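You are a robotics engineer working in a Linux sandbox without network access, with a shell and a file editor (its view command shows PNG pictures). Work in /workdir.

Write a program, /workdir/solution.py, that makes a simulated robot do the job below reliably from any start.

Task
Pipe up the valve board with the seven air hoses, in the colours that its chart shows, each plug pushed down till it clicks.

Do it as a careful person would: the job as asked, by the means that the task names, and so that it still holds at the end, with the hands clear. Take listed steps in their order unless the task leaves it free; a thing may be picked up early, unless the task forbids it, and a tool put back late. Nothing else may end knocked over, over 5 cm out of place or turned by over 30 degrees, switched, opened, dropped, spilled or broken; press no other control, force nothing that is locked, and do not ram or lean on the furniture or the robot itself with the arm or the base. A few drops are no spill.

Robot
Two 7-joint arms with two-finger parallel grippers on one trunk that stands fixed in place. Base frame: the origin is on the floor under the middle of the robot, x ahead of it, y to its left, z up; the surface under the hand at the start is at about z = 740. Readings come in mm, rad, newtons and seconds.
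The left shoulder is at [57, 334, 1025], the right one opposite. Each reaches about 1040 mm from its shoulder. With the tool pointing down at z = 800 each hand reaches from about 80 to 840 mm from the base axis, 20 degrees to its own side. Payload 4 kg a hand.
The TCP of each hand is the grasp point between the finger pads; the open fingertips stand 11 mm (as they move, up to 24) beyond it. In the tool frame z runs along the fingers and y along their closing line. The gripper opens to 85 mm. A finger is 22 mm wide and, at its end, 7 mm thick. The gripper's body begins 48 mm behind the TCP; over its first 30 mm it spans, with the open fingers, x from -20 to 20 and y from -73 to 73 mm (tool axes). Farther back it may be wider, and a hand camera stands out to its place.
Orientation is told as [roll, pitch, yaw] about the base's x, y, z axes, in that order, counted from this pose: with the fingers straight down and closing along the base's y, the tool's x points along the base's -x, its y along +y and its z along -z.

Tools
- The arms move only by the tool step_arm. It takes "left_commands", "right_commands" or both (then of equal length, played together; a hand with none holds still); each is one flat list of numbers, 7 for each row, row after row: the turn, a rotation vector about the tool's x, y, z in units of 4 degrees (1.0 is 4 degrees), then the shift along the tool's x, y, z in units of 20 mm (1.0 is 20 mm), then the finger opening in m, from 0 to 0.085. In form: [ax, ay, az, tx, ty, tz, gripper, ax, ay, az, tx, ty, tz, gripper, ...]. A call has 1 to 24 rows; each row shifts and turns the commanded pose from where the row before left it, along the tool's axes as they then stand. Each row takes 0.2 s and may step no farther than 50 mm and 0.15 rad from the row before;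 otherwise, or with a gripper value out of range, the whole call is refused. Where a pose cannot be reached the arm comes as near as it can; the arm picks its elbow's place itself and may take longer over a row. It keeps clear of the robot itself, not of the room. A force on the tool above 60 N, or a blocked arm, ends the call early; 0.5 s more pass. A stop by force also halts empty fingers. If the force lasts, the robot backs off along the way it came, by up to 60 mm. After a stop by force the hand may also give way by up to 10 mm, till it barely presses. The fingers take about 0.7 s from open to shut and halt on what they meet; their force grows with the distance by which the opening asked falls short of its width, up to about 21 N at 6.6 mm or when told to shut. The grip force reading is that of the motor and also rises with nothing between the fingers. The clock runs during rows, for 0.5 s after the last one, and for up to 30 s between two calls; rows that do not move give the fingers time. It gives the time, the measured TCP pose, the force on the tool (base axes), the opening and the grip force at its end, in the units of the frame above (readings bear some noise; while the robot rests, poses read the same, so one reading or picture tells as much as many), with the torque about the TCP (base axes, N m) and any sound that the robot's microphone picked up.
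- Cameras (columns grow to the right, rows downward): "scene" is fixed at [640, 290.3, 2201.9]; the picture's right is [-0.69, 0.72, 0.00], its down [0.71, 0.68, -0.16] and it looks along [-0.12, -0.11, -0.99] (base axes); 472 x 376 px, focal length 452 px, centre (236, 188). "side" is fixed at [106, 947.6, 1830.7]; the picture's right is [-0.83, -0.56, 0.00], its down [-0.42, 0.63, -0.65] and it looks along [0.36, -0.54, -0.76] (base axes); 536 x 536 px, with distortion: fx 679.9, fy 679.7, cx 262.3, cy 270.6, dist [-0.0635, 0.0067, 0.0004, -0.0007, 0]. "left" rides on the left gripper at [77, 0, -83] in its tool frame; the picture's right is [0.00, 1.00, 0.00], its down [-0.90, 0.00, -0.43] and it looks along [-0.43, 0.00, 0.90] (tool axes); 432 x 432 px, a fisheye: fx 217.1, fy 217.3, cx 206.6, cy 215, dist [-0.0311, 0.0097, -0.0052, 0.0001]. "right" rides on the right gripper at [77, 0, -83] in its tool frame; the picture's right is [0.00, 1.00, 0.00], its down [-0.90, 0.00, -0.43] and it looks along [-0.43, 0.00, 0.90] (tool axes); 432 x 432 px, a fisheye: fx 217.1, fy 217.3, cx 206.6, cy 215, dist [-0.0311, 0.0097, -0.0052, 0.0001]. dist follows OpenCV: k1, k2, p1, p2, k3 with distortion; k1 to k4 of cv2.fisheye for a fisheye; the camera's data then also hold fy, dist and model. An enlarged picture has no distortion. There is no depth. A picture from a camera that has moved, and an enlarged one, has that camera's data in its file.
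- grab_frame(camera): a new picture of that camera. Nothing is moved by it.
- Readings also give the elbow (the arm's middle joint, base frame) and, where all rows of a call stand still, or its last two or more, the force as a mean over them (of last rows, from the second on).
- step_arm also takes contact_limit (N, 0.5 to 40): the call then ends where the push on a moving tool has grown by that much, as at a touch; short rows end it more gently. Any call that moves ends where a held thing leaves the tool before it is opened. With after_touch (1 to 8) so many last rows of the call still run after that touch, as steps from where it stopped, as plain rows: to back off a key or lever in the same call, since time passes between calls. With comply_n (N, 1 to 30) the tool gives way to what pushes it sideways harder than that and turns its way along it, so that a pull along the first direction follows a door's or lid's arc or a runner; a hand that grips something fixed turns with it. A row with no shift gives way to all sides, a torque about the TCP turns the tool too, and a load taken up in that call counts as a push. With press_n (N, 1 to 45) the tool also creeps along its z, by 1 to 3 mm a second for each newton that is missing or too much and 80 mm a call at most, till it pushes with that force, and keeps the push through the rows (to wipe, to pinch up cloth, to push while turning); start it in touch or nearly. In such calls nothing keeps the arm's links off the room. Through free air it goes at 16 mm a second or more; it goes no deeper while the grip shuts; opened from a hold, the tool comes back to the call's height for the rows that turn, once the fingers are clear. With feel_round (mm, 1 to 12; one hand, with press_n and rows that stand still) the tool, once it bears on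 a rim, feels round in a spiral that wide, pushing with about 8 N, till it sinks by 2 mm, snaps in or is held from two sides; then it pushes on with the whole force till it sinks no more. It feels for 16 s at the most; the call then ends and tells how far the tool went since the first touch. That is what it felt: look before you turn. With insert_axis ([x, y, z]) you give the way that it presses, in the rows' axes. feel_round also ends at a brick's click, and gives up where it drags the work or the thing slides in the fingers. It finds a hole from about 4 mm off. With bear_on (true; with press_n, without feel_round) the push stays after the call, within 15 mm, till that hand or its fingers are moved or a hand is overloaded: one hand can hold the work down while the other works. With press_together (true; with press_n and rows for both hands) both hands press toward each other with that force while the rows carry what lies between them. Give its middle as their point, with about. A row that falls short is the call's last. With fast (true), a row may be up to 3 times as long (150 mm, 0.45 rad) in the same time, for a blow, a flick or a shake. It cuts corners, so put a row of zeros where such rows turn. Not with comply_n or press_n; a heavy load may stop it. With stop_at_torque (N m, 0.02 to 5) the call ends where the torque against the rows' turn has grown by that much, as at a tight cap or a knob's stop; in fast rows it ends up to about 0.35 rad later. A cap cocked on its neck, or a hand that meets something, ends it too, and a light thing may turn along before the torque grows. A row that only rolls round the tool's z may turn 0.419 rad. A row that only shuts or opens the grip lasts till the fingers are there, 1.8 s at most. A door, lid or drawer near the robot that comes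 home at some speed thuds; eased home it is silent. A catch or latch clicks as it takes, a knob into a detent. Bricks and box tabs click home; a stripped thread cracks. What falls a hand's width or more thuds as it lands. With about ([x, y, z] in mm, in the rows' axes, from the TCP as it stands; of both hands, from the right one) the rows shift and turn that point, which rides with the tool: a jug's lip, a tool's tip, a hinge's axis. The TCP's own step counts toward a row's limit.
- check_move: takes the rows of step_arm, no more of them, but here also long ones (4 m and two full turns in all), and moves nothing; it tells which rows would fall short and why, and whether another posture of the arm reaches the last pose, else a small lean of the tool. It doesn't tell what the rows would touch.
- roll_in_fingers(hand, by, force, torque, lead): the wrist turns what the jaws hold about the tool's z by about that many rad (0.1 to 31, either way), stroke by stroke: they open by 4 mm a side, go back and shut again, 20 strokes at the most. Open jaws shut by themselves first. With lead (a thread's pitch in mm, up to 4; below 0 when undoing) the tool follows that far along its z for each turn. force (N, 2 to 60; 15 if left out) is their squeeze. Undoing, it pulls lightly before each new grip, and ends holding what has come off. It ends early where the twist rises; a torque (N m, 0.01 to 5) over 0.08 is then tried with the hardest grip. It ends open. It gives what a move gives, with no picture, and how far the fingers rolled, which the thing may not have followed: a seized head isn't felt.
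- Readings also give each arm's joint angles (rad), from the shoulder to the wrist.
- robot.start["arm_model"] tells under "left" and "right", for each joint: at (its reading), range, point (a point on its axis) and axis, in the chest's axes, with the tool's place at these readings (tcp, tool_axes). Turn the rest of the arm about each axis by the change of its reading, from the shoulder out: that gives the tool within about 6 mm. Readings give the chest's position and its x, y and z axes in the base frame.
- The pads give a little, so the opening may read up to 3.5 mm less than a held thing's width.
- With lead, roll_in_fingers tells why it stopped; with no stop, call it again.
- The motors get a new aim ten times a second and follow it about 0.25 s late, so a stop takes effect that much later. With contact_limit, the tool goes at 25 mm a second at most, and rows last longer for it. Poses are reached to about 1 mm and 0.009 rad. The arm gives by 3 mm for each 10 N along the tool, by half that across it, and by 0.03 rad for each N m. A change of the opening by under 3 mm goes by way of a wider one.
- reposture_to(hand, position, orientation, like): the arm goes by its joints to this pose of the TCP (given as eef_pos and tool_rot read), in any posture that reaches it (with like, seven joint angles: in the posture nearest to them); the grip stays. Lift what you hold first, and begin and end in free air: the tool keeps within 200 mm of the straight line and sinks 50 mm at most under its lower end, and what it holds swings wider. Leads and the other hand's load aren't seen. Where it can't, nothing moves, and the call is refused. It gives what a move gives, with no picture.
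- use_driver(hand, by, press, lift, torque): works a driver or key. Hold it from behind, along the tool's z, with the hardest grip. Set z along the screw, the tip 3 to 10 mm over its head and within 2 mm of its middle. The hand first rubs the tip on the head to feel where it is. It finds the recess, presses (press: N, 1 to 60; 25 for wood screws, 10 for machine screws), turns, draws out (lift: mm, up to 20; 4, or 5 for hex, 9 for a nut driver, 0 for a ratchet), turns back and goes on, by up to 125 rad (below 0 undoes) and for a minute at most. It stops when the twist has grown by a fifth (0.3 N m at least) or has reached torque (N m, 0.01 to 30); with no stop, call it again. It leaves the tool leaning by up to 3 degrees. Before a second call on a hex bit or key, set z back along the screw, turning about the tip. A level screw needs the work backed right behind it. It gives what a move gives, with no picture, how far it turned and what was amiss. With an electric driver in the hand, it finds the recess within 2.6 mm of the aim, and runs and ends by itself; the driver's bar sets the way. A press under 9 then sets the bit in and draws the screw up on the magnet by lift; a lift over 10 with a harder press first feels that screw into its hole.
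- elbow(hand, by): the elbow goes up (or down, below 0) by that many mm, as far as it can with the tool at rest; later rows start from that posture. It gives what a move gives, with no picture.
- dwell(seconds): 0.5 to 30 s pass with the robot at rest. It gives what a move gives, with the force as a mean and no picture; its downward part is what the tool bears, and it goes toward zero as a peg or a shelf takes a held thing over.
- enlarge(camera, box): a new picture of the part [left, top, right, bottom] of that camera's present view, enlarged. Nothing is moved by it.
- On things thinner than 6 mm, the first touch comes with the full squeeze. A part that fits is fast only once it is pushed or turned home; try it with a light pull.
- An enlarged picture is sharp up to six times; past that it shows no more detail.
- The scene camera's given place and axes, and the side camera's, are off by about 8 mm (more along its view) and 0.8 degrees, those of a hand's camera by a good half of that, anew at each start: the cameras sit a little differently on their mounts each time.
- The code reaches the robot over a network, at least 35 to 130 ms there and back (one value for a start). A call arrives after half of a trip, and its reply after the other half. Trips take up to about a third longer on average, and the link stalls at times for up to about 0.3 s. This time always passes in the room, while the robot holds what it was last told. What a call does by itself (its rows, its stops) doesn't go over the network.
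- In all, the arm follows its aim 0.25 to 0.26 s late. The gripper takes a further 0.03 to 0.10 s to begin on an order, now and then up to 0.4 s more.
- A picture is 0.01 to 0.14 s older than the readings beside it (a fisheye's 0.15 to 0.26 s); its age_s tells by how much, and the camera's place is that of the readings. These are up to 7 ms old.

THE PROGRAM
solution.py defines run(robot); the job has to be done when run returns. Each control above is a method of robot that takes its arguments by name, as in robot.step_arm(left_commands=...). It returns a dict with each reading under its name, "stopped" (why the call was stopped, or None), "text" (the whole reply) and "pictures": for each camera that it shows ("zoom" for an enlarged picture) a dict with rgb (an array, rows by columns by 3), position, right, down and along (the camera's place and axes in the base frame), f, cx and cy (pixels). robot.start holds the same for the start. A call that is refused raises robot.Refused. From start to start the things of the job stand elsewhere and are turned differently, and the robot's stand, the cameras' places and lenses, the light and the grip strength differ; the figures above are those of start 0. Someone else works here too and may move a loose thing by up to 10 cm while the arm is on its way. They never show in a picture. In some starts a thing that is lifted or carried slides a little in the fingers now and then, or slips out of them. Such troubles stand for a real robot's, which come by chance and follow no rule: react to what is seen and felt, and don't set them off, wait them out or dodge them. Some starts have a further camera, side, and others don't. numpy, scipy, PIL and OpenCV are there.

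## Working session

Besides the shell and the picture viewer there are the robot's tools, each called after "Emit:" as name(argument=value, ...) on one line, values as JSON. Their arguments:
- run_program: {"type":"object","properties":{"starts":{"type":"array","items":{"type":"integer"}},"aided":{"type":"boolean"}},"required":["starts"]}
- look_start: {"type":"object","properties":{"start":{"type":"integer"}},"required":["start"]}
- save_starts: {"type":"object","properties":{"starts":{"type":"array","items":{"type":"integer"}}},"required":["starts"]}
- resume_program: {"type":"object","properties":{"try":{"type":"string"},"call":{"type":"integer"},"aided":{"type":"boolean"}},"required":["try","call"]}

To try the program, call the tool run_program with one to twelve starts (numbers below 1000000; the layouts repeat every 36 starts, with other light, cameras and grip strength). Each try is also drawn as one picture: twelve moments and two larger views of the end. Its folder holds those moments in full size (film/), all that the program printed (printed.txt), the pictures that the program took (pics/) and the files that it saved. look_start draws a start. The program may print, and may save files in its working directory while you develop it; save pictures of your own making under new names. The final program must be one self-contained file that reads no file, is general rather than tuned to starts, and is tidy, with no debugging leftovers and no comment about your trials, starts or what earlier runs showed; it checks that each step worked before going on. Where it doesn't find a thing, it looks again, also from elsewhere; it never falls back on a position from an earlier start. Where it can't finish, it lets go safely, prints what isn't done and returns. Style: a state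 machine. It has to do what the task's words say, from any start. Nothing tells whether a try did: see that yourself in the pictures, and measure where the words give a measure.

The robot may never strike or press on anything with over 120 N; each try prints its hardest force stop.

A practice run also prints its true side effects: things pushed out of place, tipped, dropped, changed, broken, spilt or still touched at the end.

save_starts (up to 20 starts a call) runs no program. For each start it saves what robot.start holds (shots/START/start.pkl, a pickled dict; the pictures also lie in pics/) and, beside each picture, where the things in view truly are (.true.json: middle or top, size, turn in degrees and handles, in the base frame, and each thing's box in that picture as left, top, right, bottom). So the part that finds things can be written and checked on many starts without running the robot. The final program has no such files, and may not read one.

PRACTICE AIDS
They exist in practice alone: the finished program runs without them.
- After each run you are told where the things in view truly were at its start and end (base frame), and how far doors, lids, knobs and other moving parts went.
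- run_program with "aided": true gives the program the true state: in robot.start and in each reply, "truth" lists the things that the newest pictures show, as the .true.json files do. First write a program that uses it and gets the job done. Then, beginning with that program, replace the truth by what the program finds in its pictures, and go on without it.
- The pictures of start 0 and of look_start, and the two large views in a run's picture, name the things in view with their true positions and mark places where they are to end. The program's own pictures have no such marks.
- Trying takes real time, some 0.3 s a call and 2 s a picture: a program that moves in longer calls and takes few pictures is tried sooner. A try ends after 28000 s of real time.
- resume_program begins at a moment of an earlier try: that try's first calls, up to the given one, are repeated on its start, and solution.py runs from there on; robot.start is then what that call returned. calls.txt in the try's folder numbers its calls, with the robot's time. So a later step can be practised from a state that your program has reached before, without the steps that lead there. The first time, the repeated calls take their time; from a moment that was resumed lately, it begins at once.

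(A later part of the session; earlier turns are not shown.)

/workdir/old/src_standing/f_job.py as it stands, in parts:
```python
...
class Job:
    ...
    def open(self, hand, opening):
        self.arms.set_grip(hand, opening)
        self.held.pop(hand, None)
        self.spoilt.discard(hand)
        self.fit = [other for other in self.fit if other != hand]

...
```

Emit:
run_program(starts=[136,137,138,139,140,141,142,143,144,145,146,147])

```text
start 136: the program ran to its end; ended at 1187 s after 779 calls; force stops 0; side effects: none; picture: runs/061_start136/film.png
truly, at the start (base frame, mm): red air hose middle [443.0, 372.0, 743.0]; red hose plug middle [389.0, 272.0, 746.0], turned 14.0 degrees; red hose plug middle [427.0, 260.0, 746.0], turned -18.0 degrees; blue air hose middle [536.0, 395.0, 746.0]; blue hose plug middle [476.0, 294.0, 747.0], turned 165.0 degrees; blue hose plug middle [528.0, 283.0, 746.0], turned 169.0 degrees; blue air hose middle [477.0, -326.0, 743.0]; blue hose plug middle [463.0, -213.0, 746.0], turned 176.0 degrees; blue hose plug middle [503.0, -215.0, 746.0], turned -3.0 degrees; blue air hose middle [641.0, 387.0, 743.0]; blue hose plug middle [659.0, 275.0, 746.0], turned -161.0 degrees; blue hose plug middle [697.0, 289.0, 746.0], turned 20.0 degrees; white air hose middle [386.0, -335.0, 743.0]; white hose plug middle [366.0, -223.0, 746.0], turned -180.0 degrees; white hose plug middle [406.0, -223.0, 746.0], turned -180.0 degrees; white air hose middle [542.0, 357.0, 743.0]
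truly, at the end (base frame, mm): red air hose middle [593.0, 120.0, 830.0]; red hose plug middle [530.0, 165.0, 808.0], turned 94.0 degrees; red hose plug middle [654.0, 165.0, 800.0], turned 165.0 degrees; blue air hose middle [578.0, 0.0, 817.0]; blue hose plug middle [654.0, 10.0, 800.0], turned 60.0 degrees; blue hose plug middle [555.0, 90.0, 810.0], turned 72.0 degrees; blue air hose middle [581.0, -72.0, 821.0]; blue hose plug middle [555.0, -110.0, 810.0], turned 79.0 degrees; blue hose plug middle [654.0, -90.0, 800.0], turned 15.0 degrees; blue air hose middle [650.0, 7.0, 844.0]; blue hose plug middle [654.0, 110.0, 800.0], turned 79.0 degrees; blue hose plug middle [554.0, -10.0, 810.0], turned 81.0 degrees; white air hose middle [588.0, -88.0, 817.0]; white hose plug middle [510.0, -110.0, 810.0], turned 83.0 degrees; white hose plug middle [654.0, -130.0, 800.0], turned 14.0 degrees; white air hose middle [590.0, 6.0, 820.0]
All fourteen plugs have clicked into their ports.

start 137: the program ran to its end; ended at 1358 s after 910 calls; force stops 0; side effects: none; picture: runs/061_start137/film.png
truly, at the start (base frame, mm): red air hose middle [426.0, 400.0, 743.0]; red hose plug middle [438.0, 287.0, 746.0], turned -164.0 degrees; red hose plug middle [476.0, 298.0, 746.0], turned 17.0 degrees; blue air hose middle [533.0, 395.0, 743.0]; blue hose plug middle [520.0, 282.0, 746.0], turned -177.0 degrees; blue hose plug middle [560.0, 284.0, 746.0], turned 4.0 degrees; blue air hose middle [603.0, -354.0, 743.0]; blue hose plug middle [587.0, -241.0, 746.0], turned 177.0 degrees; blue hose plug middle [627.0, -243.0, 746.0], turned -2.0 degrees; blue air hose middle [764.0, 357.0, 743.0]; blue hose plug middle [710.0, 258.0,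 746.0], turned 161.0 degrees; blue hose plug middle [748.0, 245.0, 746.0], turned -18.0 degrees; white air hose middle [447.0, -338.0, 743.0]; white hose plug middle [446.0, -224.0, 746.0], turned 170.0 degrees; white hose plug middle [486.0, -231.0, 746.0], turned 170.0 degrees; white air hose middle [635.0, 420.0, 743.0]
truly, at the end (base frame, mm): red air hose middle [635.0, 119.0, 842.0]; red hose plug middle [579.0, 165.0, 809.0], turned 89.0 degrees; red hose plug middle [704.0, 165.0, 800.0], turned 175.0 degrees; blue air hose middle [694.0, 89.0, 827.0]; blue hose plug middle [704.0, 10.0, 800.0], turned 105.0 degrees; blue hose plug middle [605.0, 90.0, 810.0], turned 67.0 degrees; blue air hose middle [669.0, -59.0, 896.0]; blue hose plug middle [704.0, -90.0, 800.0], turned 105.0 degrees; blue hose plug middle [604.0, -109.0, 810.0], turned 80.0 degrees; blue air hose middle [702.0, 13.0, 860.0]; blue hose plug middle [703.0, 110.0, 800.0], turned 79.0 degrees; blue hose plug middle [605.0, -10.0, 810.0], turned 103.0 degrees; white air hose middle [635.0, 65.0, 847.0]; white hose plug middle [519.0, 90.0, 810.0], turned 111.0 degrees; white hose plug middle [704.0, -30.0, 800.0], turned -6.0 degrees; white air hose middle [649.0, -22.0, 861.0]
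Trouble in change_places: a hand was stopped on its way: stopped in row 19 (right hand): the held thing left the tool; the commanded pose is now the measured one
All fourteen plugs have clicked into their ports.

start 138: the program ran to its end; ended at 1389 s after 812 calls; force stops 0; side effects: none; picture: runs/061_start138/film.png
truly, at the start (base frame, mm): red air hose middle [476.0, 409.0, 743.0]; red hose plug middle [433.0, 304.0, 746.0], turned 167.0 degrees; red hose plug middle [472.0, 296.0, 746.0], turned -12.0 degrees; blue air hose middle [580.0, 424.0, 743.0]; blue hose plug middle [527.0, 321.0, 746.0], turned 159.0 degrees; blue hose plug middle [566.0, 313.0, 746.0], turned 167.0 degrees; blue air hose middle [568.0, -306.0, 744.0]; blue hose plug middle [569.0, -192.0, 746.0], turned 175.0 degrees; blue hose plug middle [607.0, -199.0, 746.0], turned 167.0 degrees; blue air hose middle [751.0, 425.0, 743.0]; blue hose plug middle [773.0, 314.0, 746.0], turned -159.0 degrees; blue hose plug middle [811.0, 328.0, 746.0], turned 22.0 degrees; white air hose middle [506.0, -283.0, 745.0]; white hose plug middle [453.0, -182.0, 746.0], turned -162.0 degrees; white hose plug middle [490.0, -171.0, 746.0], turned -164.0 degrees; white air hose middle [657.0, 464.0, 743.0]
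truly, at the end (base frame, mm): red air hose middle [635.0, 168.0, 842.0]; red hose plug middle [579.0, 215.0, 808.0], turned 109.0 degrees; red hose plug middle [704.0, 215.0, 800.0], turned 173.0 degrees; blue air hose middle [630.0, 70.0, 823.0]; blue hose plug middle [605.0, 141.0, 810.0], turned 69.0 degrees; blue hose plug middle [704.0, 60.0, 800.0], turned -176.0 degrees; blue air hose middle [643.0, -1.0, 848.0]; blue hose plug middle [604.0, -60.0, 810.0], turned 92.0 degrees; blue hose plug middle [704.0, -40.0, 800.0], turned -6.0 degrees; blue air hose middle [703.0, 67.0, 865.0]; blue hose plug middle [704.0, 160.0, 800.0], turned 102.0 degrees; blue hose plug middle [605.0, 41.0, 810.0], turned 85.0 degrees; white air hose middle [643.0, 125.0, 839.0]; white hose plug middle [704.0, 20.0, 800.0], turned 58.0 degrees; white hose plug middle [520.0, 140.0, 810.0], turned 122.0 degrees; white air hose middle [624.0, 46.0, 846.0]
All fourteen plugs have clicked into their ports.

start 139: the program ran to its end; ended at 1229 s after 769 calls; force stops 0; side effects: none; picture: runs/061_start139/film.png
truly, at the start (base frame, mm): red air hose middle [361.0, 351.0, 743.0]; red hose plug middle [327.0, 243.0, 746.0], turned 172.0 degrees; red hose plug middle [367.0, 238.0, 746.0], turned -7.0 degrees; blue air hose middle [452.0, 342.0, 743.0]; blue hose plug middle [440.0, 229.0, 746.0], turned -177.0 degrees; blue hose plug middle [480.0, 232.0, 746.0], turned 4.0 degrees; blue air hose middle [504.0, -404.0, 744.0]; blue hose plug middle [494.0, -291.0, 747.0], turned -139.0 degrees; blue hose plug middle [532.0, -293.0, 746.0], turned -1.0 degrees; blue air hose middle [685.0, 320.0, 743.0]; blue hose plug middle [625.0, 225.0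, 746.0], turned 158.0 degrees; blue hose plug middle [662.0, 208.0, 746.0], turned -21.0 degrees; white air hose middle [466.0, -377.0, 744.0]; white hose plug middle [403.0, -283.0, 746.0], turned -157.0 degrees; white hose plug middle [438.0, -266.0, 746.0], turned -156.0 degrees; white air hose middle [536.0, 313.0, 743.0]
truly, at the end (base frame, mm): red air hose middle [536.0, 68.0, 840.0]; red hose plug middle [480.0, 115.0, 808.0], turned 92.0 degrees; red hose plug middle [604.0, 115.0, 800.0], turned 166.0 degrees; blue air hose middle [598.0, 43.0, 841.0]; blue hose plug middle [604.0, -40.0, 800.0], turned 85.0 degrees; blue hose plug middle [505.0, 40.0, 810.0], turned 59.0 degrees; blue air hose middle [588.0, -187.0, 863.0]; blue hose plug middle [604.0, -140.0, 800.0], turned 85.0 degrees; blue hose plug middle [505.0, -160.0, 810.0], turned 105.0 degrees; blue air hose middle [604.0, -40.0, 852.0]; blue hose plug middle [604.0, 60.0, 800.0], turned 84.0 degrees; blue hose plug middle [506.0, -60.0, 810.0], turned 76.0 degrees; white air hose middle [536.0, 26.0, 846.0]; white hose plug middle [604.0, -80.0, 800.0], turned 94.0 degrees; white hose plug middle [420.0, 40.0, 810.0], turned 148.0 degrees; white air hose middle [548.0, -75.0, 853.0]
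All fourteen plugs have clicked into their ports.

start 140: the program ran to its end; ended at 1179 s after 782 calls; force stops 0; side effects: none; picture: runs/061_start140/film.png
truly, at the start (base frame, mm): red air hose middle [297.0, 350.0, 741.0]; red hose plug middle [325.0, 239.0, 746.0], turned -155.0 degrees; red hose plug middle [361.0, 256.0, 746.0], turned -155.0 degrees; blue air hose middle [494.0, 357.0, 744.0]; blue hose plug middle [434.0, 263.0, 746.0], turned -22.0 degrees; blue hose plug middle [470.0, 245.0, 746.0], turned -18.0 degrees; blue air hose middle [493.0, -384.0, 743.0]; blue hose plug middle [486.0, -270.0, 746.0], turned 173.0 degrees; blue hose plug middle [526.0, -275.0, 746.0], turned -6.0 degrees; blue air hose middle [615.0, 392.0, 743.0]; blue hose plug middle [615.0, 278.0, 746.0], turned -171.0 degrees; blue hose plug middle [654.0, 285.0, 746.0], turned 10.0 degrees; white air hose middle [363.0, -361.0, 743.0]; white hose plug middle [391.0, -251.0, 746.0], turned 155.0 degrees; white hose plug middle [428.0, -267.0, 746.0], turned 155.0 degrees; white air hose middle [534.0, 394.0, 744.0]
truly, at the end (base frame, mm): red air hose middle [534.0, 147.0, 809.0]; red hose plug middle [480.0, 165.0, 808.0], turned 114.0 degrees; red hose plug middle [604.0, 165.0, 800.0], turned 164.0 degrees; blue air hose middle [535.0, -10.0, 847.0]; blue hose plug middle [604.0, 10.0, 800.0], turned 84.0 degrees; blue hose plug middle [504.0, 90.0, 810.0], turned 50.0 degrees; blue air hose middle [570.0, -65.0, 901.0]; blue hose plug middle [604.0, -89.0, 800.0], turned 106.0 degrees; blue hose plug middle [505.0, -110.0, 810.0], turned 104.0 degrees; blue air hose middle [603.0, 15.0, 864.0]; blue hose plug middle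 [604.0, 110.0, 800.0], turned 84.0 degrees; blue hose plug middle [505.0, -10.0, 810.0], turned 89.0 degrees; white air hose middle [529.0, 59.0, 828.0]; white hose plug middle [420.0, 90.0, 810.0], turned 121.0 degrees; white hose plug middle [604.0, -30.0, 800.0], turned 13.0 degrees; white air hose middle [549.0, -22.0, 864.0]
All fourteen plugs have clicked into their ports.

start 141: the program ran to its end; ended at 1314 s after 849 calls; force stops 0; side effects: none; picture: runs/061_start141/film.png
truly, at the start (base frame, mm): red air hose middle [368.0, 370.0, 743.0]; red hose plug middle [353.0, 258.0, 746.0], turned -178.0 degrees; red hose plug middle [393.0, 260.0, 746.0], turned 3.0 degrees; blue air hose middle [444.0, 326.0, 743.0]; blue hose plug middle [440.0, 213.0, 746.0], turned -172.0 degrees; blue hose plug middle [480.0, 219.0, 746.0], turned 9.0 degrees; blue air hose middle [496.0, -392.0, 744.0]; blue hose plug middle [473.0, -283.0, 746.0], turned 3.0 degrees; blue hose plug middle [509.0, -278.0, 746.0], turned -2.0 degrees; blue air hose middle [612.0, 329.0, 743.0]; blue hose plug middle [656.0, 224.0, 746.0], turned -152.0 degrees; blue hose plug middle [689.0, 246.0, 746.0], turned 36.0 degrees; white air hose middle [326.0, -399.0, 743.0]; white hose plug middle [326.0, -285.0, 746.0], turned 169.0 degrees; white hose plug middle [366.0, -293.0, 746.0], turned 169.0 degrees; white air hose middle [526.0, 326.0, 743.0]
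truly, at the end (base frame, mm): red air hose middle [536.0, 68.0, 840.0]; red hose plug middle [480.0, 115.0, 808.0], turned 86.0 degrees; red hose plug middle [604.0, 116.0, 800.0], turned 166.0 degrees; blue air hose middle [601.0, -42.0, 849.0]; blue hose plug middle [604.0, 60.0, 800.0], turned 78.0 degrees; blue hose plug middle [505.0, -60.0, 810.0], turned 82.0 degrees; blue air hose middle [542.0, -97.0, 843.0]; blue hose plug middle [505.0, -159.0, 810.0], turned 104.0 degrees; blue hose plug middle [604.0, -139.0, 801.0], turned 14.0 degrees; blue air hose middle [530.0, -28.0, 822.0]; blue hose plug middle [505.0, 40.0, 810.0], turned 84.0 degrees; blue hose plug middle [604.0, -40.0, 800.0], turned 166.0 degrees; white air hose middle [534.0, -126.0, 848.0]; white hose plug middle [460.0, -159.0, 810.0], turned 71.0 degrees; white hose plug middle [603.0, -180.0, 800.0], turned 13.0 degrees; white air hose middle [547.0, -74.0, 846.0]
All fourteen plugs have clicked into their ports.

start 142: the program ran to its end; ended at 1391 s after 931 calls; force stops 0; side effects: none; picture: runs/061_start142/film.png
truly, at the start (base frame, mm): red air hose middle [381.0, 359.0, 743.0]; red hose plug middle [374.0, 246.0, 746.0], turned -174.0 degrees; red hose plug middle [413.0, 251.0, 746.0], turned 7.0 degrees; blue air hose middle [466.0, 367.0, 743.0]; blue hose plug middle [447.0, 255.0, 746.0], turned 180.0 degrees; blue hose plug middle [487.0, 255.0, 746.0], turned 1.0 degrees; blue air hose middle [551.0, -371.0, 743.0]; blue hose plug middle [474.0, -287.0, 746.0], turned -148.0 degrees; blue hose plug middle [508.0, -266.0, 746.0], turned 32.0 degrees; blue air hose middle [615.0, 365.0, 743.0]; blue hose plug middle [627.0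, 252.0, 746.0], turned -164.0 degrees; blue hose plug middle [666.0, 264.0, 746.0], turned 17.0 degrees; white air hose middle [458.0, -354.0, 743.0]; white hose plug middle [384.0, -268.0, 746.0], turned -150.0 degrees; white hose plug middle [418.0, -248.0, 746.0], turned -150.0 degrees; white air hose middle [523.0, 410.0, 743.0]
truly, at the end (base frame, mm): red air hose middle [535.0, 116.0, 840.0]; red hose plug middle [480.0, 165.0, 808.0], turned 86.0 degrees; red hose plug middle [604.0, 165.0, 800.0], turned 166.0 degrees; blue air hose middle [531.0, 20.0, 822.0]; blue hose plug middle [505.0, 90.0, 810.0], turned 71.0 degrees; blue hose plug middle [604.0, 10.0, 800.0], turned 166.0 degrees; blue air hose middle [543.0, -50.0, 842.0]; blue hose plug middle [505.0, -110.0, 810.0], turned 96.0 degrees; blue hose plug middle [604.0, -90.0, 800.0], turned 10.0 degrees; blue air hose middle [604.0, 10.0, 845.0]; blue hose plug middle [604.0, 110.0, 800.0], turned 82.0 degrees; blue hose plug middle [506.0, -10.0, 810.0], turned 87.0 degrees; white air hose middle [533.0, -77.0, 843.0]; white hose plug middle [459.0, -110.0, 810.0], turned 95.0 degrees; white hose plug middle [604.0, -130.0, 800.0], turned 15.0 degrees; white air hose middle [525.0, -6.0, 848.0]
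All fourteen plugs have clicked into their ports.

start 143: the program ran to its end; ended at 1196 s after 752 calls; force stops 0; side effects: none; picture: runs/061_start143/film.png
truly, at the start (base frame, mm): red air hose middle [378.0, 361.0, 743.0]; red hose plug middle [363.0, 249.0, 746.0], turned -179.0 degrees; red hose plug middle [403.0, 250.0, 746.0], turned 3.0 degrees; blue air hose middle [501.0, 386.0, 743.0]; blue hose plug middle [472.0, 276.0, 746.0], turned 175.0 degrees; blue hose plug middle [512.0, 273.0, 746.0], turned -4.0 degrees; blue air hose middle [468.0, -335.0, 743.0]; blue hose plug middle [484.0, -222.0, 746.0], turned 161.0 degrees; blue hose plug middle [522.0, -235.0, 746.0], turned -18.0 degrees; blue air hose middle [665.0, 337.0, 743.0]; blue hose plug middle [712.0, 233.0, 746.0], turned -151.0 degrees; blue hose plug middle [743.0, 256.0, 746.0], turned 41.0 degrees; white air hose middle [390.0, -359.0, 743.0]; white hose plug middle [375.0, -247.0, 746.0], turned 177.0 degrees; white hose plug middle [415.0, -249.0, 746.0], turned 177.0 degrees; white air hose middle [579.0, 370.0, 745.0]
truly, at the end (base frame, mm): red air hose middle [586.0, 119.0, 844.0]; red hose plug middle [530.0, 165.0, 808.0], turned 99.0 degrees; red hose plug middle [653.0, 165.0, 800.0], turned 164.0 degrees; blue air hose middle [653.0, 83.0, 850.0]; blue hose plug middle [654.0, 10.0, 800.0], turned 79.0 degrees; blue hose plug middle [555.0, 90.0, 810.0], turned 59.0 degrees; blue air hose middle [620.0, -41.0, 864.0]; blue hose plug middle [654.0, -90.0, 800.0], turned 108.0 degrees; blue hose plug middle [555.0, -110.0, 810.0], turned 81.0 degrees; blue air hose middle [651.0, 15.0, 865.0]; blue hose plug middle [654.0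, 110.0, 800.0], turned 92.0 degrees; blue hose plug middle [554.0, -10.0, 810.0], turned 86.0 degrees; white air hose middle [580.0, -85.0, 844.0]; white hose plug middle [510.0, -110.0, 810.0], turned 68.0 degrees; white hose plug middle [654.0, -130.0, 800.0], turned 16.0 degrees; white air hose middle [578.0, 41.0, 898.0]
All fourteen plugs have clicked into their ports.

start 144: the program ran to its end; ended at 1308 s after 820 calls; force stops 0; side effects: none; picture: runs/061_start144/film.png
truly, at the start (base frame, mm): red air hose middle [450.0, 495.0, 743.0]; red hose plug middle [413.0, 388.0, 746.0], turned 170.0 degrees; red hose plug middle [452.0, 381.0, 746.0], turned -9.0 degrees; blue air hose middle [527.0, 491.0, 743.0]; blue hose plug middle [537.0, 378.0, 746.0], turned -165.0 degrees; blue hose plug middle [575.0, 389.0, 746.0], turned 16.0 degrees; blue air hose middle [585.0, -247.0, 743.0]; blue hose plug middle [593.0, -133.0, 746.0], turned 165.0 degrees; blue hose plug middle [632.0, -143.0, 746.0], turned -14.0 degrees; blue air hose middle [786.0, 474.0, 743.0]; blue hose plug middle [761.0, 363.0, 746.0], turned 177.0 degrees; blue hose plug middle [800.0, 361.0, 746.0], turned -2.0 degrees; white air hose middle [510.0, -247.0, 743.0]; white hose plug middle [486.0, -136.0, 746.0], turned -178.0 degrees; white hose plug middle [526.0, -134.0, 746.0], turned -178.0 degrees; white air hose middle [628.0, 518.0, 743.0]
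truly, at the end (base frame, mm): red air hose middle [636.0, 222.0, 842.0]; red hose plug middle [580.0, 265.0, 808.0], turned 119.0 degrees; red hose plug middle [704.0, 266.0, 800.0], turned -175.0 degrees; blue air hose middle [631.0, 123.0, 823.0]; blue hose plug middle [605.0, 190.0, 810.0], turned 85.0 degrees; blue hose plug middle [704.0, 111.0, 800.0], turned 175.0 degrees; blue air hose middle [653.0, 51.0, 863.0]; blue hose plug middle [604.0, -10.0, 810.0], turned 99.0 degrees; blue hose plug middle [704.0, 10.0, 800.0], turned -6.0 degrees; blue air hose middle [702.0, 112.0, 855.0]; blue hose plug middle [703.0, 210.0, 800.0], turned 85.0 degrees; blue hose plug middle [604.0, 90.0, 810.0], turned 100.0 degrees; white air hose middle [631.0, 161.0, 830.0]; white hose plug middle [520.0, 190.0, 810.0], turned 130.0 degrees; white hose plug middle [704.0, 70.0, 800.0], turned -16.0 degrees; white air hose middle [648.0, 75.0, 853.0]
All fourteen plugs have clicked into their ports.

start 145: the program ran to its end; ended at 1217 s after 788 calls; force stops 0; side effects: none; picture: runs/061_start145/film.png
truly, at the start (base frame, mm): red air hose middle [514.0, 475.0, 743.0]; red hose plug middle [520.0, 361.0, 746.0], turned -168.0 degrees; red hose plug middle [559.0, 371.0, 746.0], turned 14.0 degrees; blue air hose middle [630.0, 452.0, 743.0]; blue hose plug middle [605.0, 341.0, 746.0], turned 177.0 degrees; blue hose plug middle [645.0, 339.0, 746.0], turned -2.0 degrees; blue air hose middle [575.0, -256.0, 743.0]; blue hose plug middle [567.0, -143.0, 746.0], turned 173.0 degrees; blue hose plug middle [607.0, -147.0, 746.0], turned -6.0 degrees; blue air hose middle [765.0, 468.0, 744.0]; blue hose plug middle [772.0, 360.0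, 746.0], turned 15.0 degrees; blue hose plug middle [806.0, 358.0, 746.0], turned 12.0 degrees; white air hose middle [510.0, -273.0, 743.0]; white hose plug middle [493.0, -161.0, 746.0], turned 178.0 degrees; white hose plug middle [533.0, -162.0, 746.0], turned 178.0 degrees; white air hose middle [714.0, 506.0, 744.0]
truly, at the end (base frame, mm): red air hose middle [687.0, 219.0, 843.0]; red hose plug middle [631.0, 265.0, 808.0], turned 104.0 degrees; red hose plug middle [753.0, 265.0, 800.0], turned -163.0 degrees; blue air hose middle [752.0, 119.0, 871.0]; blue hose plug middle [754.0, 210.0, 800.0], turned 114.0 degrees; blue hose plug middle [655.0, 90.0, 810.0], turned 92.0 degrees; blue air hose middle [718.0, 50.0, 888.0]; blue hose plug middle [754.0, 10.0, 800.0], turned 71.0 degrees; blue hose plug middle [654.0, -10.0, 810.0], turned 113.0 degrees; blue air hose middle [746.0, 190.0, 832.0]; blue hose plug middle [754.0, 110.0, 800.0], turned 111.0 degrees; blue hose plug middle [655.0, 190.0, 810.0], turned 75.0 degrees; white air hose middle [702.0, 13.0, 894.0]; white hose plug middle [753.0, -30.0, 800.0], turned 65.0 degrees; white hose plug middle [610.0, -10.0, 810.0], turned 102.0 degrees; white air hose middle [680.0, 139.0, 899.0]
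All fourteen plugs have clicked into their ports.

start 146: the program ran to its end; ended at 1262 s after 792 calls; force stops 0; side effects: none; picture: runs/061_start146/film.png
truly, at the start (base frame, mm): red air hose middle [480.0, 416.0, 744.0]; red hose plug middle [425.0, 314.0, 746.0], turned 160.0 degrees; red hose plug middle [466.0, 305.0, 746.0], turned 161.0 degrees; blue air hose middle [532.0, 410.0, 744.0]; blue hose plug middle [514.0, 298.0, 746.0], turned -4.0 degrees; blue hose plug middle [551.0, 298.0, 746.0], turned -1.0 degrees; blue air hose middle [602.0, -318.0, 743.0]; blue hose plug middle [585.0, -205.0, 746.0], turned 178.0 degrees; blue hose plug middle [625.0, -206.0, 746.0], turned -1.0 degrees; blue air hose middle [777.0, 453.0, 743.0]; blue hose plug middle [713.0, 359.0, 746.0], turned 155.0 degrees; blue hose plug middle [750.0, 343.0, 746.0], turned -24.0 degrees; white air hose middle [476.0, -300.0, 743.0]; white hose plug middle [461.0, -187.0, 746.0], turned 177.0 degrees; white hose plug middle [501.0, -189.0, 746.0], turned 177.0 degrees; white air hose middle [618.0, 425.0, 743.0]
truly, at the end (base frame, mm): red air hose middle [641.0, 167.0, 858.0]; red hose plug middle [580.0, 215.0, 808.0], turned 95.0 degrees; red hose plug middle [704.0, 215.0, 800.0], turned 174.0 degrees; blue air hose middle [641.0, 48.0, 814.0]; blue hose plug middle [704.0, 60.0, 800.0], turned 98.0 degrees; blue hose plug middle [605.0, 140.0, 810.0], turned 62.0 degrees; blue air hose middle [679.0, -48.0, 906.0]; blue hose plug middle [605.0, -60.0, 810.0], turned 106.0 degrees; blue air hose middle [701.0, 67.0, 869.0]; blue hose plug middle [704.0, 160.0, 800.0], turned 103.0 degrees; blue hose plug middle [605.0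, 40.0, 810.0], turned 87.0 degrees; white air hose middle [630.0, 112.0, 826.0]; white hose plug middle [520.0, 140.0, 810.0], turned 111.0 degrees; white hose plug middle [704.0, 21.0, 800.0], turned -8.0 degrees; white air hose middle [653.0, 32.0, 860.0]; white hose plug middle [704.0, 120.0, 800.0], turned 100.0 degrees
All fourteen plugs have clicked into their ports.

start 147: the program ran to its end; ended at 1231 s after 797 calls; force stops 0; side effects: none; picture: runs/061_start147/film.png
truly, at the start (base frame, mm): red air hose middle [393.0, 251.0, 743.0]; red hose plug middle [413.0, 140.0, 746.0], turned -161.0 degrees; red hose plug middle [450.0, 153.0, 746.0], turned 20.0 degrees; blue air hose middle [539.0, 287.0, 743.0]; blue hose plug middle [501.0, 180.0, 746.0], turned 170.0 degrees; blue hose plug middle [540.0, 173.0, 746.0], turned -9.0 degrees; blue air hose middle [569.0, -469.0, 743.0]; blue hose plug middle [527.0, -363.0, 746.0], turned -169.0 degrees; blue hose plug middle [566.0, -355.0, 746.0], turned 12.0 degrees; blue air hose middle [672.0, 273.0, 743.0]; blue hose plug middle [675.0, 159.0, 746.0], turned -168.0 degrees; blue hose plug middle [714.0, 168.0, 746.0], turned -169.0 degrees; white air hose middle [470.0, -433.0, 743.0]; white hose plug middle [403.0, -340.0, 746.0], turned -155.0 degrees; white hose plug middle [439.0, -323.0, 746.0], turned -155.0 degrees; white air hose middle [611.0, 318.0, 743.0]
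truly, at the end (base frame, mm): red air hose middle [587.0, 21.0, 852.0]; red hose plug middle [530.0, 65.0, 808.0], turned 101.0 degrees; red hose plug middle [654.0, 65.0, 800.0], turned 163.0 degrees; blue air hose middle [583.0, -80.0, 822.0]; blue hose plug middle [555.0, -10.0, 810.0], turned 71.0 degrees; blue hose plug middle [654.0, -89.0, 800.0], turned 177.0 degrees; blue air hose middle [637.0, -251.0, 850.0]; blue hose plug middle [654.0, -190.0, 800.0], turned 99.0 degrees; blue hose plug middle [555.0, -210.0, 810.0], turned 92.0 degrees; blue air hose middle [652.0, -85.0, 868.0]; blue hose plug middle [654.0, 10.0, 800.0], turned 95.0 degrees; blue hose plug middle [555.0, -110.0, 810.0], turned 75.0 degrees; white air hose middle [571.0, -54.0, 851.0]; white hose plug middle [470.0, -10.0, 810.0], turned 102.0 degrees; white hose plug middle [654.0, -130.0, 800.0], turned 15.0 degrees; white air hose middle [598.0, -122.0, 865.0]
All fourteen plugs have clicked into their ports.
```

View /workdir/runs/061_start146/film.png

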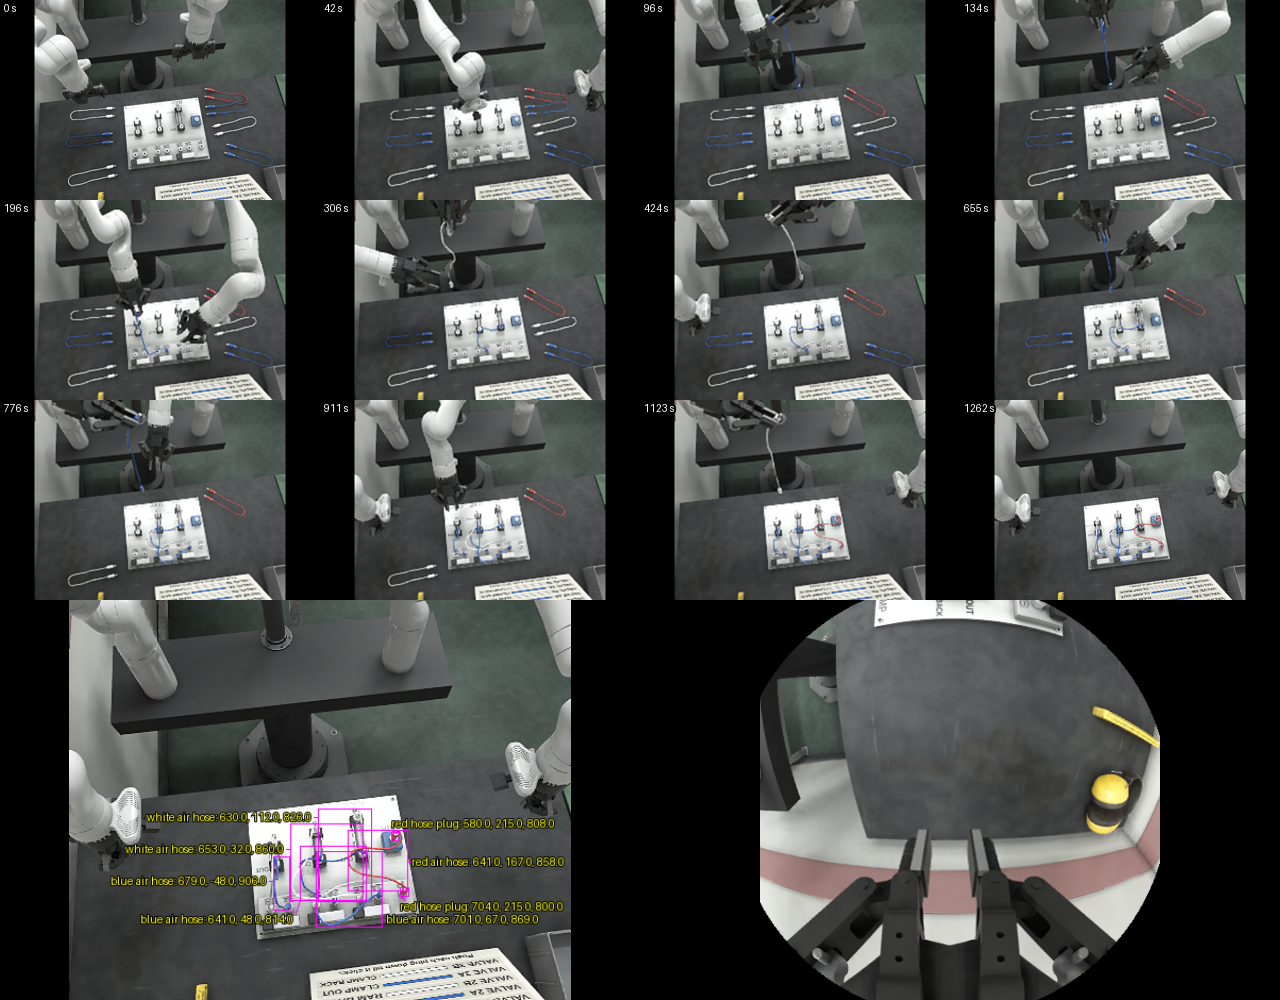

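```bash
cd /workdir && ls runs/061_start146 runs/061_start146/film; ls runs/061_start146/pics | tail -5; ./py -c "
from PIL import Image
print(Image.open('runs/061_start146/film.png').size, Image.open(sorted(__import__('glob').glob('runs/061_start146/film/*'))[-1]).size)"; grep -c snap runs/061_start1*/calls.txt; grep -c "pop\|thud" runs/061_start1*/calls.txt; tail -3 runs/061_start146/calls.txt | cut -c1-300
```

```text
runs/061_start146:
calls.txt
film
film.png
pics
printed.txt
solution.py

runs/061_start146/film:
00_0s.png
01_42s.png
02_96s.png
03_134s.png
04_196s.png
05_306s.png
06_424s.png
07_655s.png
08_776s.png
09_911s.png
10_1123s.png
11_1262s.png
824_zoom.png
835_zoom.json
835_zoom.png
840_zoom.json
840_zoom.png
(1280, 1000) (640, 400)
runs/061_start136/calls.txt:0
runs/061_start137/calls.txt:0
runs/061_start138/calls.txt:0
runs/061_start139/calls.txt:0
runs/061_start140/calls.txt:0
runs/061_start141/calls.txt:0
runs/061_start142/calls.txt:0
runs/061_start143/calls.txt:0
runs/061_start144/calls.txt:0
runs/061_start145/calls.txt:0
runs/061_start146/calls.txt:0
runs/061_start147/calls.txt:0
runs/061_start136/calls.txt:0
runs/061_start137/calls.txt:0
runs/061_start138/calls.txt:0
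runs/061_start139/calls.txt:0
runs/061_start140/calls.txt:0
runs/061_start141/calls.txt:0
runs/061_start142/calls.txt:0
runs/061_start143/calls.txt:0
runs/061_start144/calls.txt:0
runs/061_start145/calls.txt:0
runs/061_start146/calls.txt:0
runs/061_start147/calls.txt:0
787 1257.8 s step_arm
788 1261.5 s reposture_to
789 1262.4 s reposture_to
```

```bash
cd /workdir && cat > dev/ends2.py <<'E'
import sys,glob,numpy as np,cv2
tiles=[]
for d in sorted(glob.glob('/workdir/runs/%s_*'%sys.argv[1])):
    im=cv2.imread(sorted(glob.glob(d+'/film/*.png'))[-1]); b,g,r=np.moveaxis(im.astype(int),2,0)
    m=((b-r>50)|(r-np.maximum(g,b)>70)).astype(np.uint8); m=cv2.dilate(m,np.ones((25,25),np.uint8))
    n,lab,st,c=cv2.connectedComponentsWithStats(m); cand=[i for i in range(1,n)]
    red=(r-np.maximum(g,b)>70); blue=(b-r>50)
    i=max(cand,key=lambda i:min(red[lab==i].sum(),blue[lab==i].sum())-0.5*np.hypot(c[i][0]-320,c[i][1]-230))
    x,y=c[i].astype(int); p=cv2.copyMakeBorder(im,80,80,80,80,0)[y:y+160,x:x+160]
    t=cv2.resize(p,(420,420),interpolation=cv2.INTER_LANCZOS4); cv2.putText(t,d.split('_')[-1],(4,16),0,0.55,(0,255,255),2); tiles.append(t)
while len(tiles)%4: tiles.append(0*tiles[0])
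cv2.imwrite('/workdir/v/m.png',np.vstack([np.hstack(tiles[i:i+4]) for i in range(0,len(tiles),4)]))
E
./py dev/ends2.py 061
```

```text
(no output)
```

View /workdir/v/m.png

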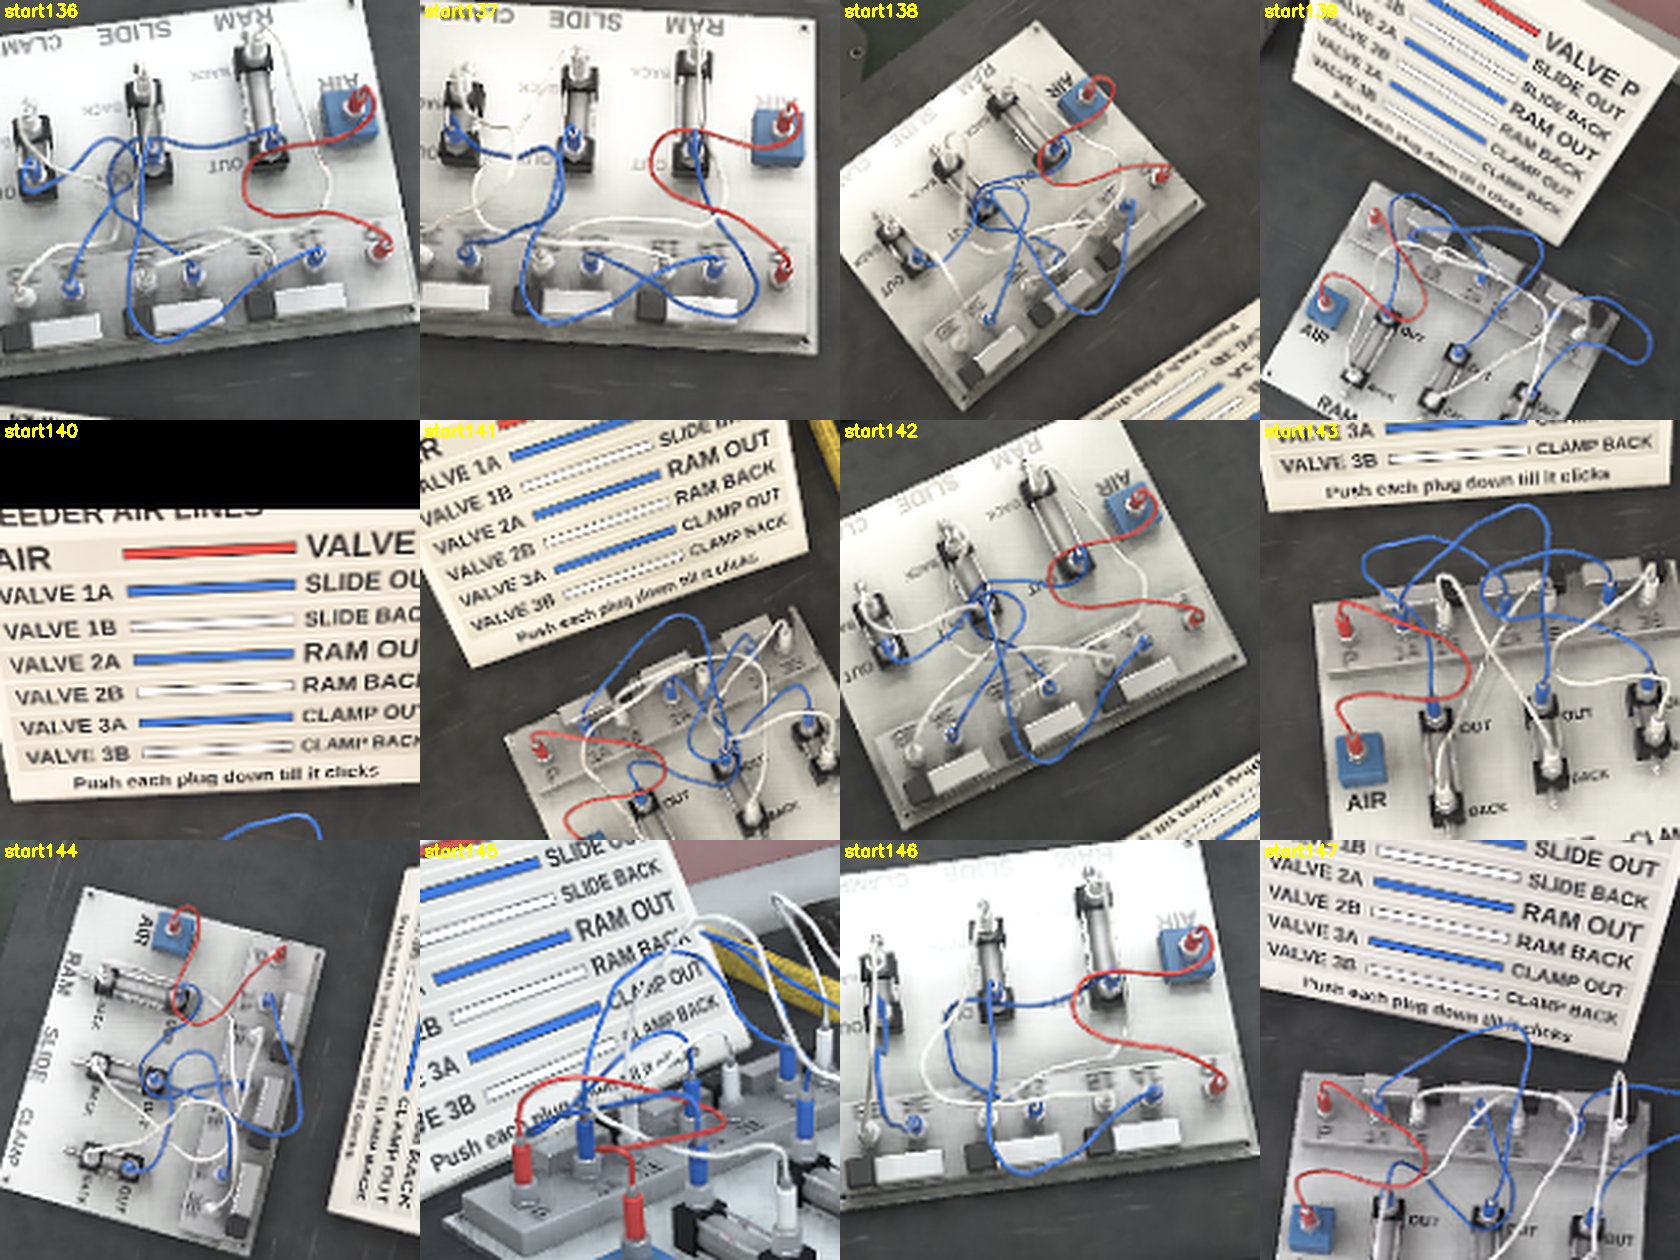

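```bash
cd /workdir && ./py - <<'E'
import glob,numpy as np,cv2
T=[]
for s in (139,140,141,143,145,147):
    im=cv2.imread(sorted(glob.glob('runs/061_start%d/film/*.png'%s))[-1])[:, 120:520]
    t=cv2.resize(im,(600,600),interpolation=cv2.INTER_LANCZOS4); cv2.putText(t,str(s),(4,16),0,0.6,(0,255,255),2); T.append(t)
cv2.imwrite('v/m.png',np.vstack([np.hstack(T[:3]),np.hstack(T[3:])]))
E
```

```text
(no output)
```

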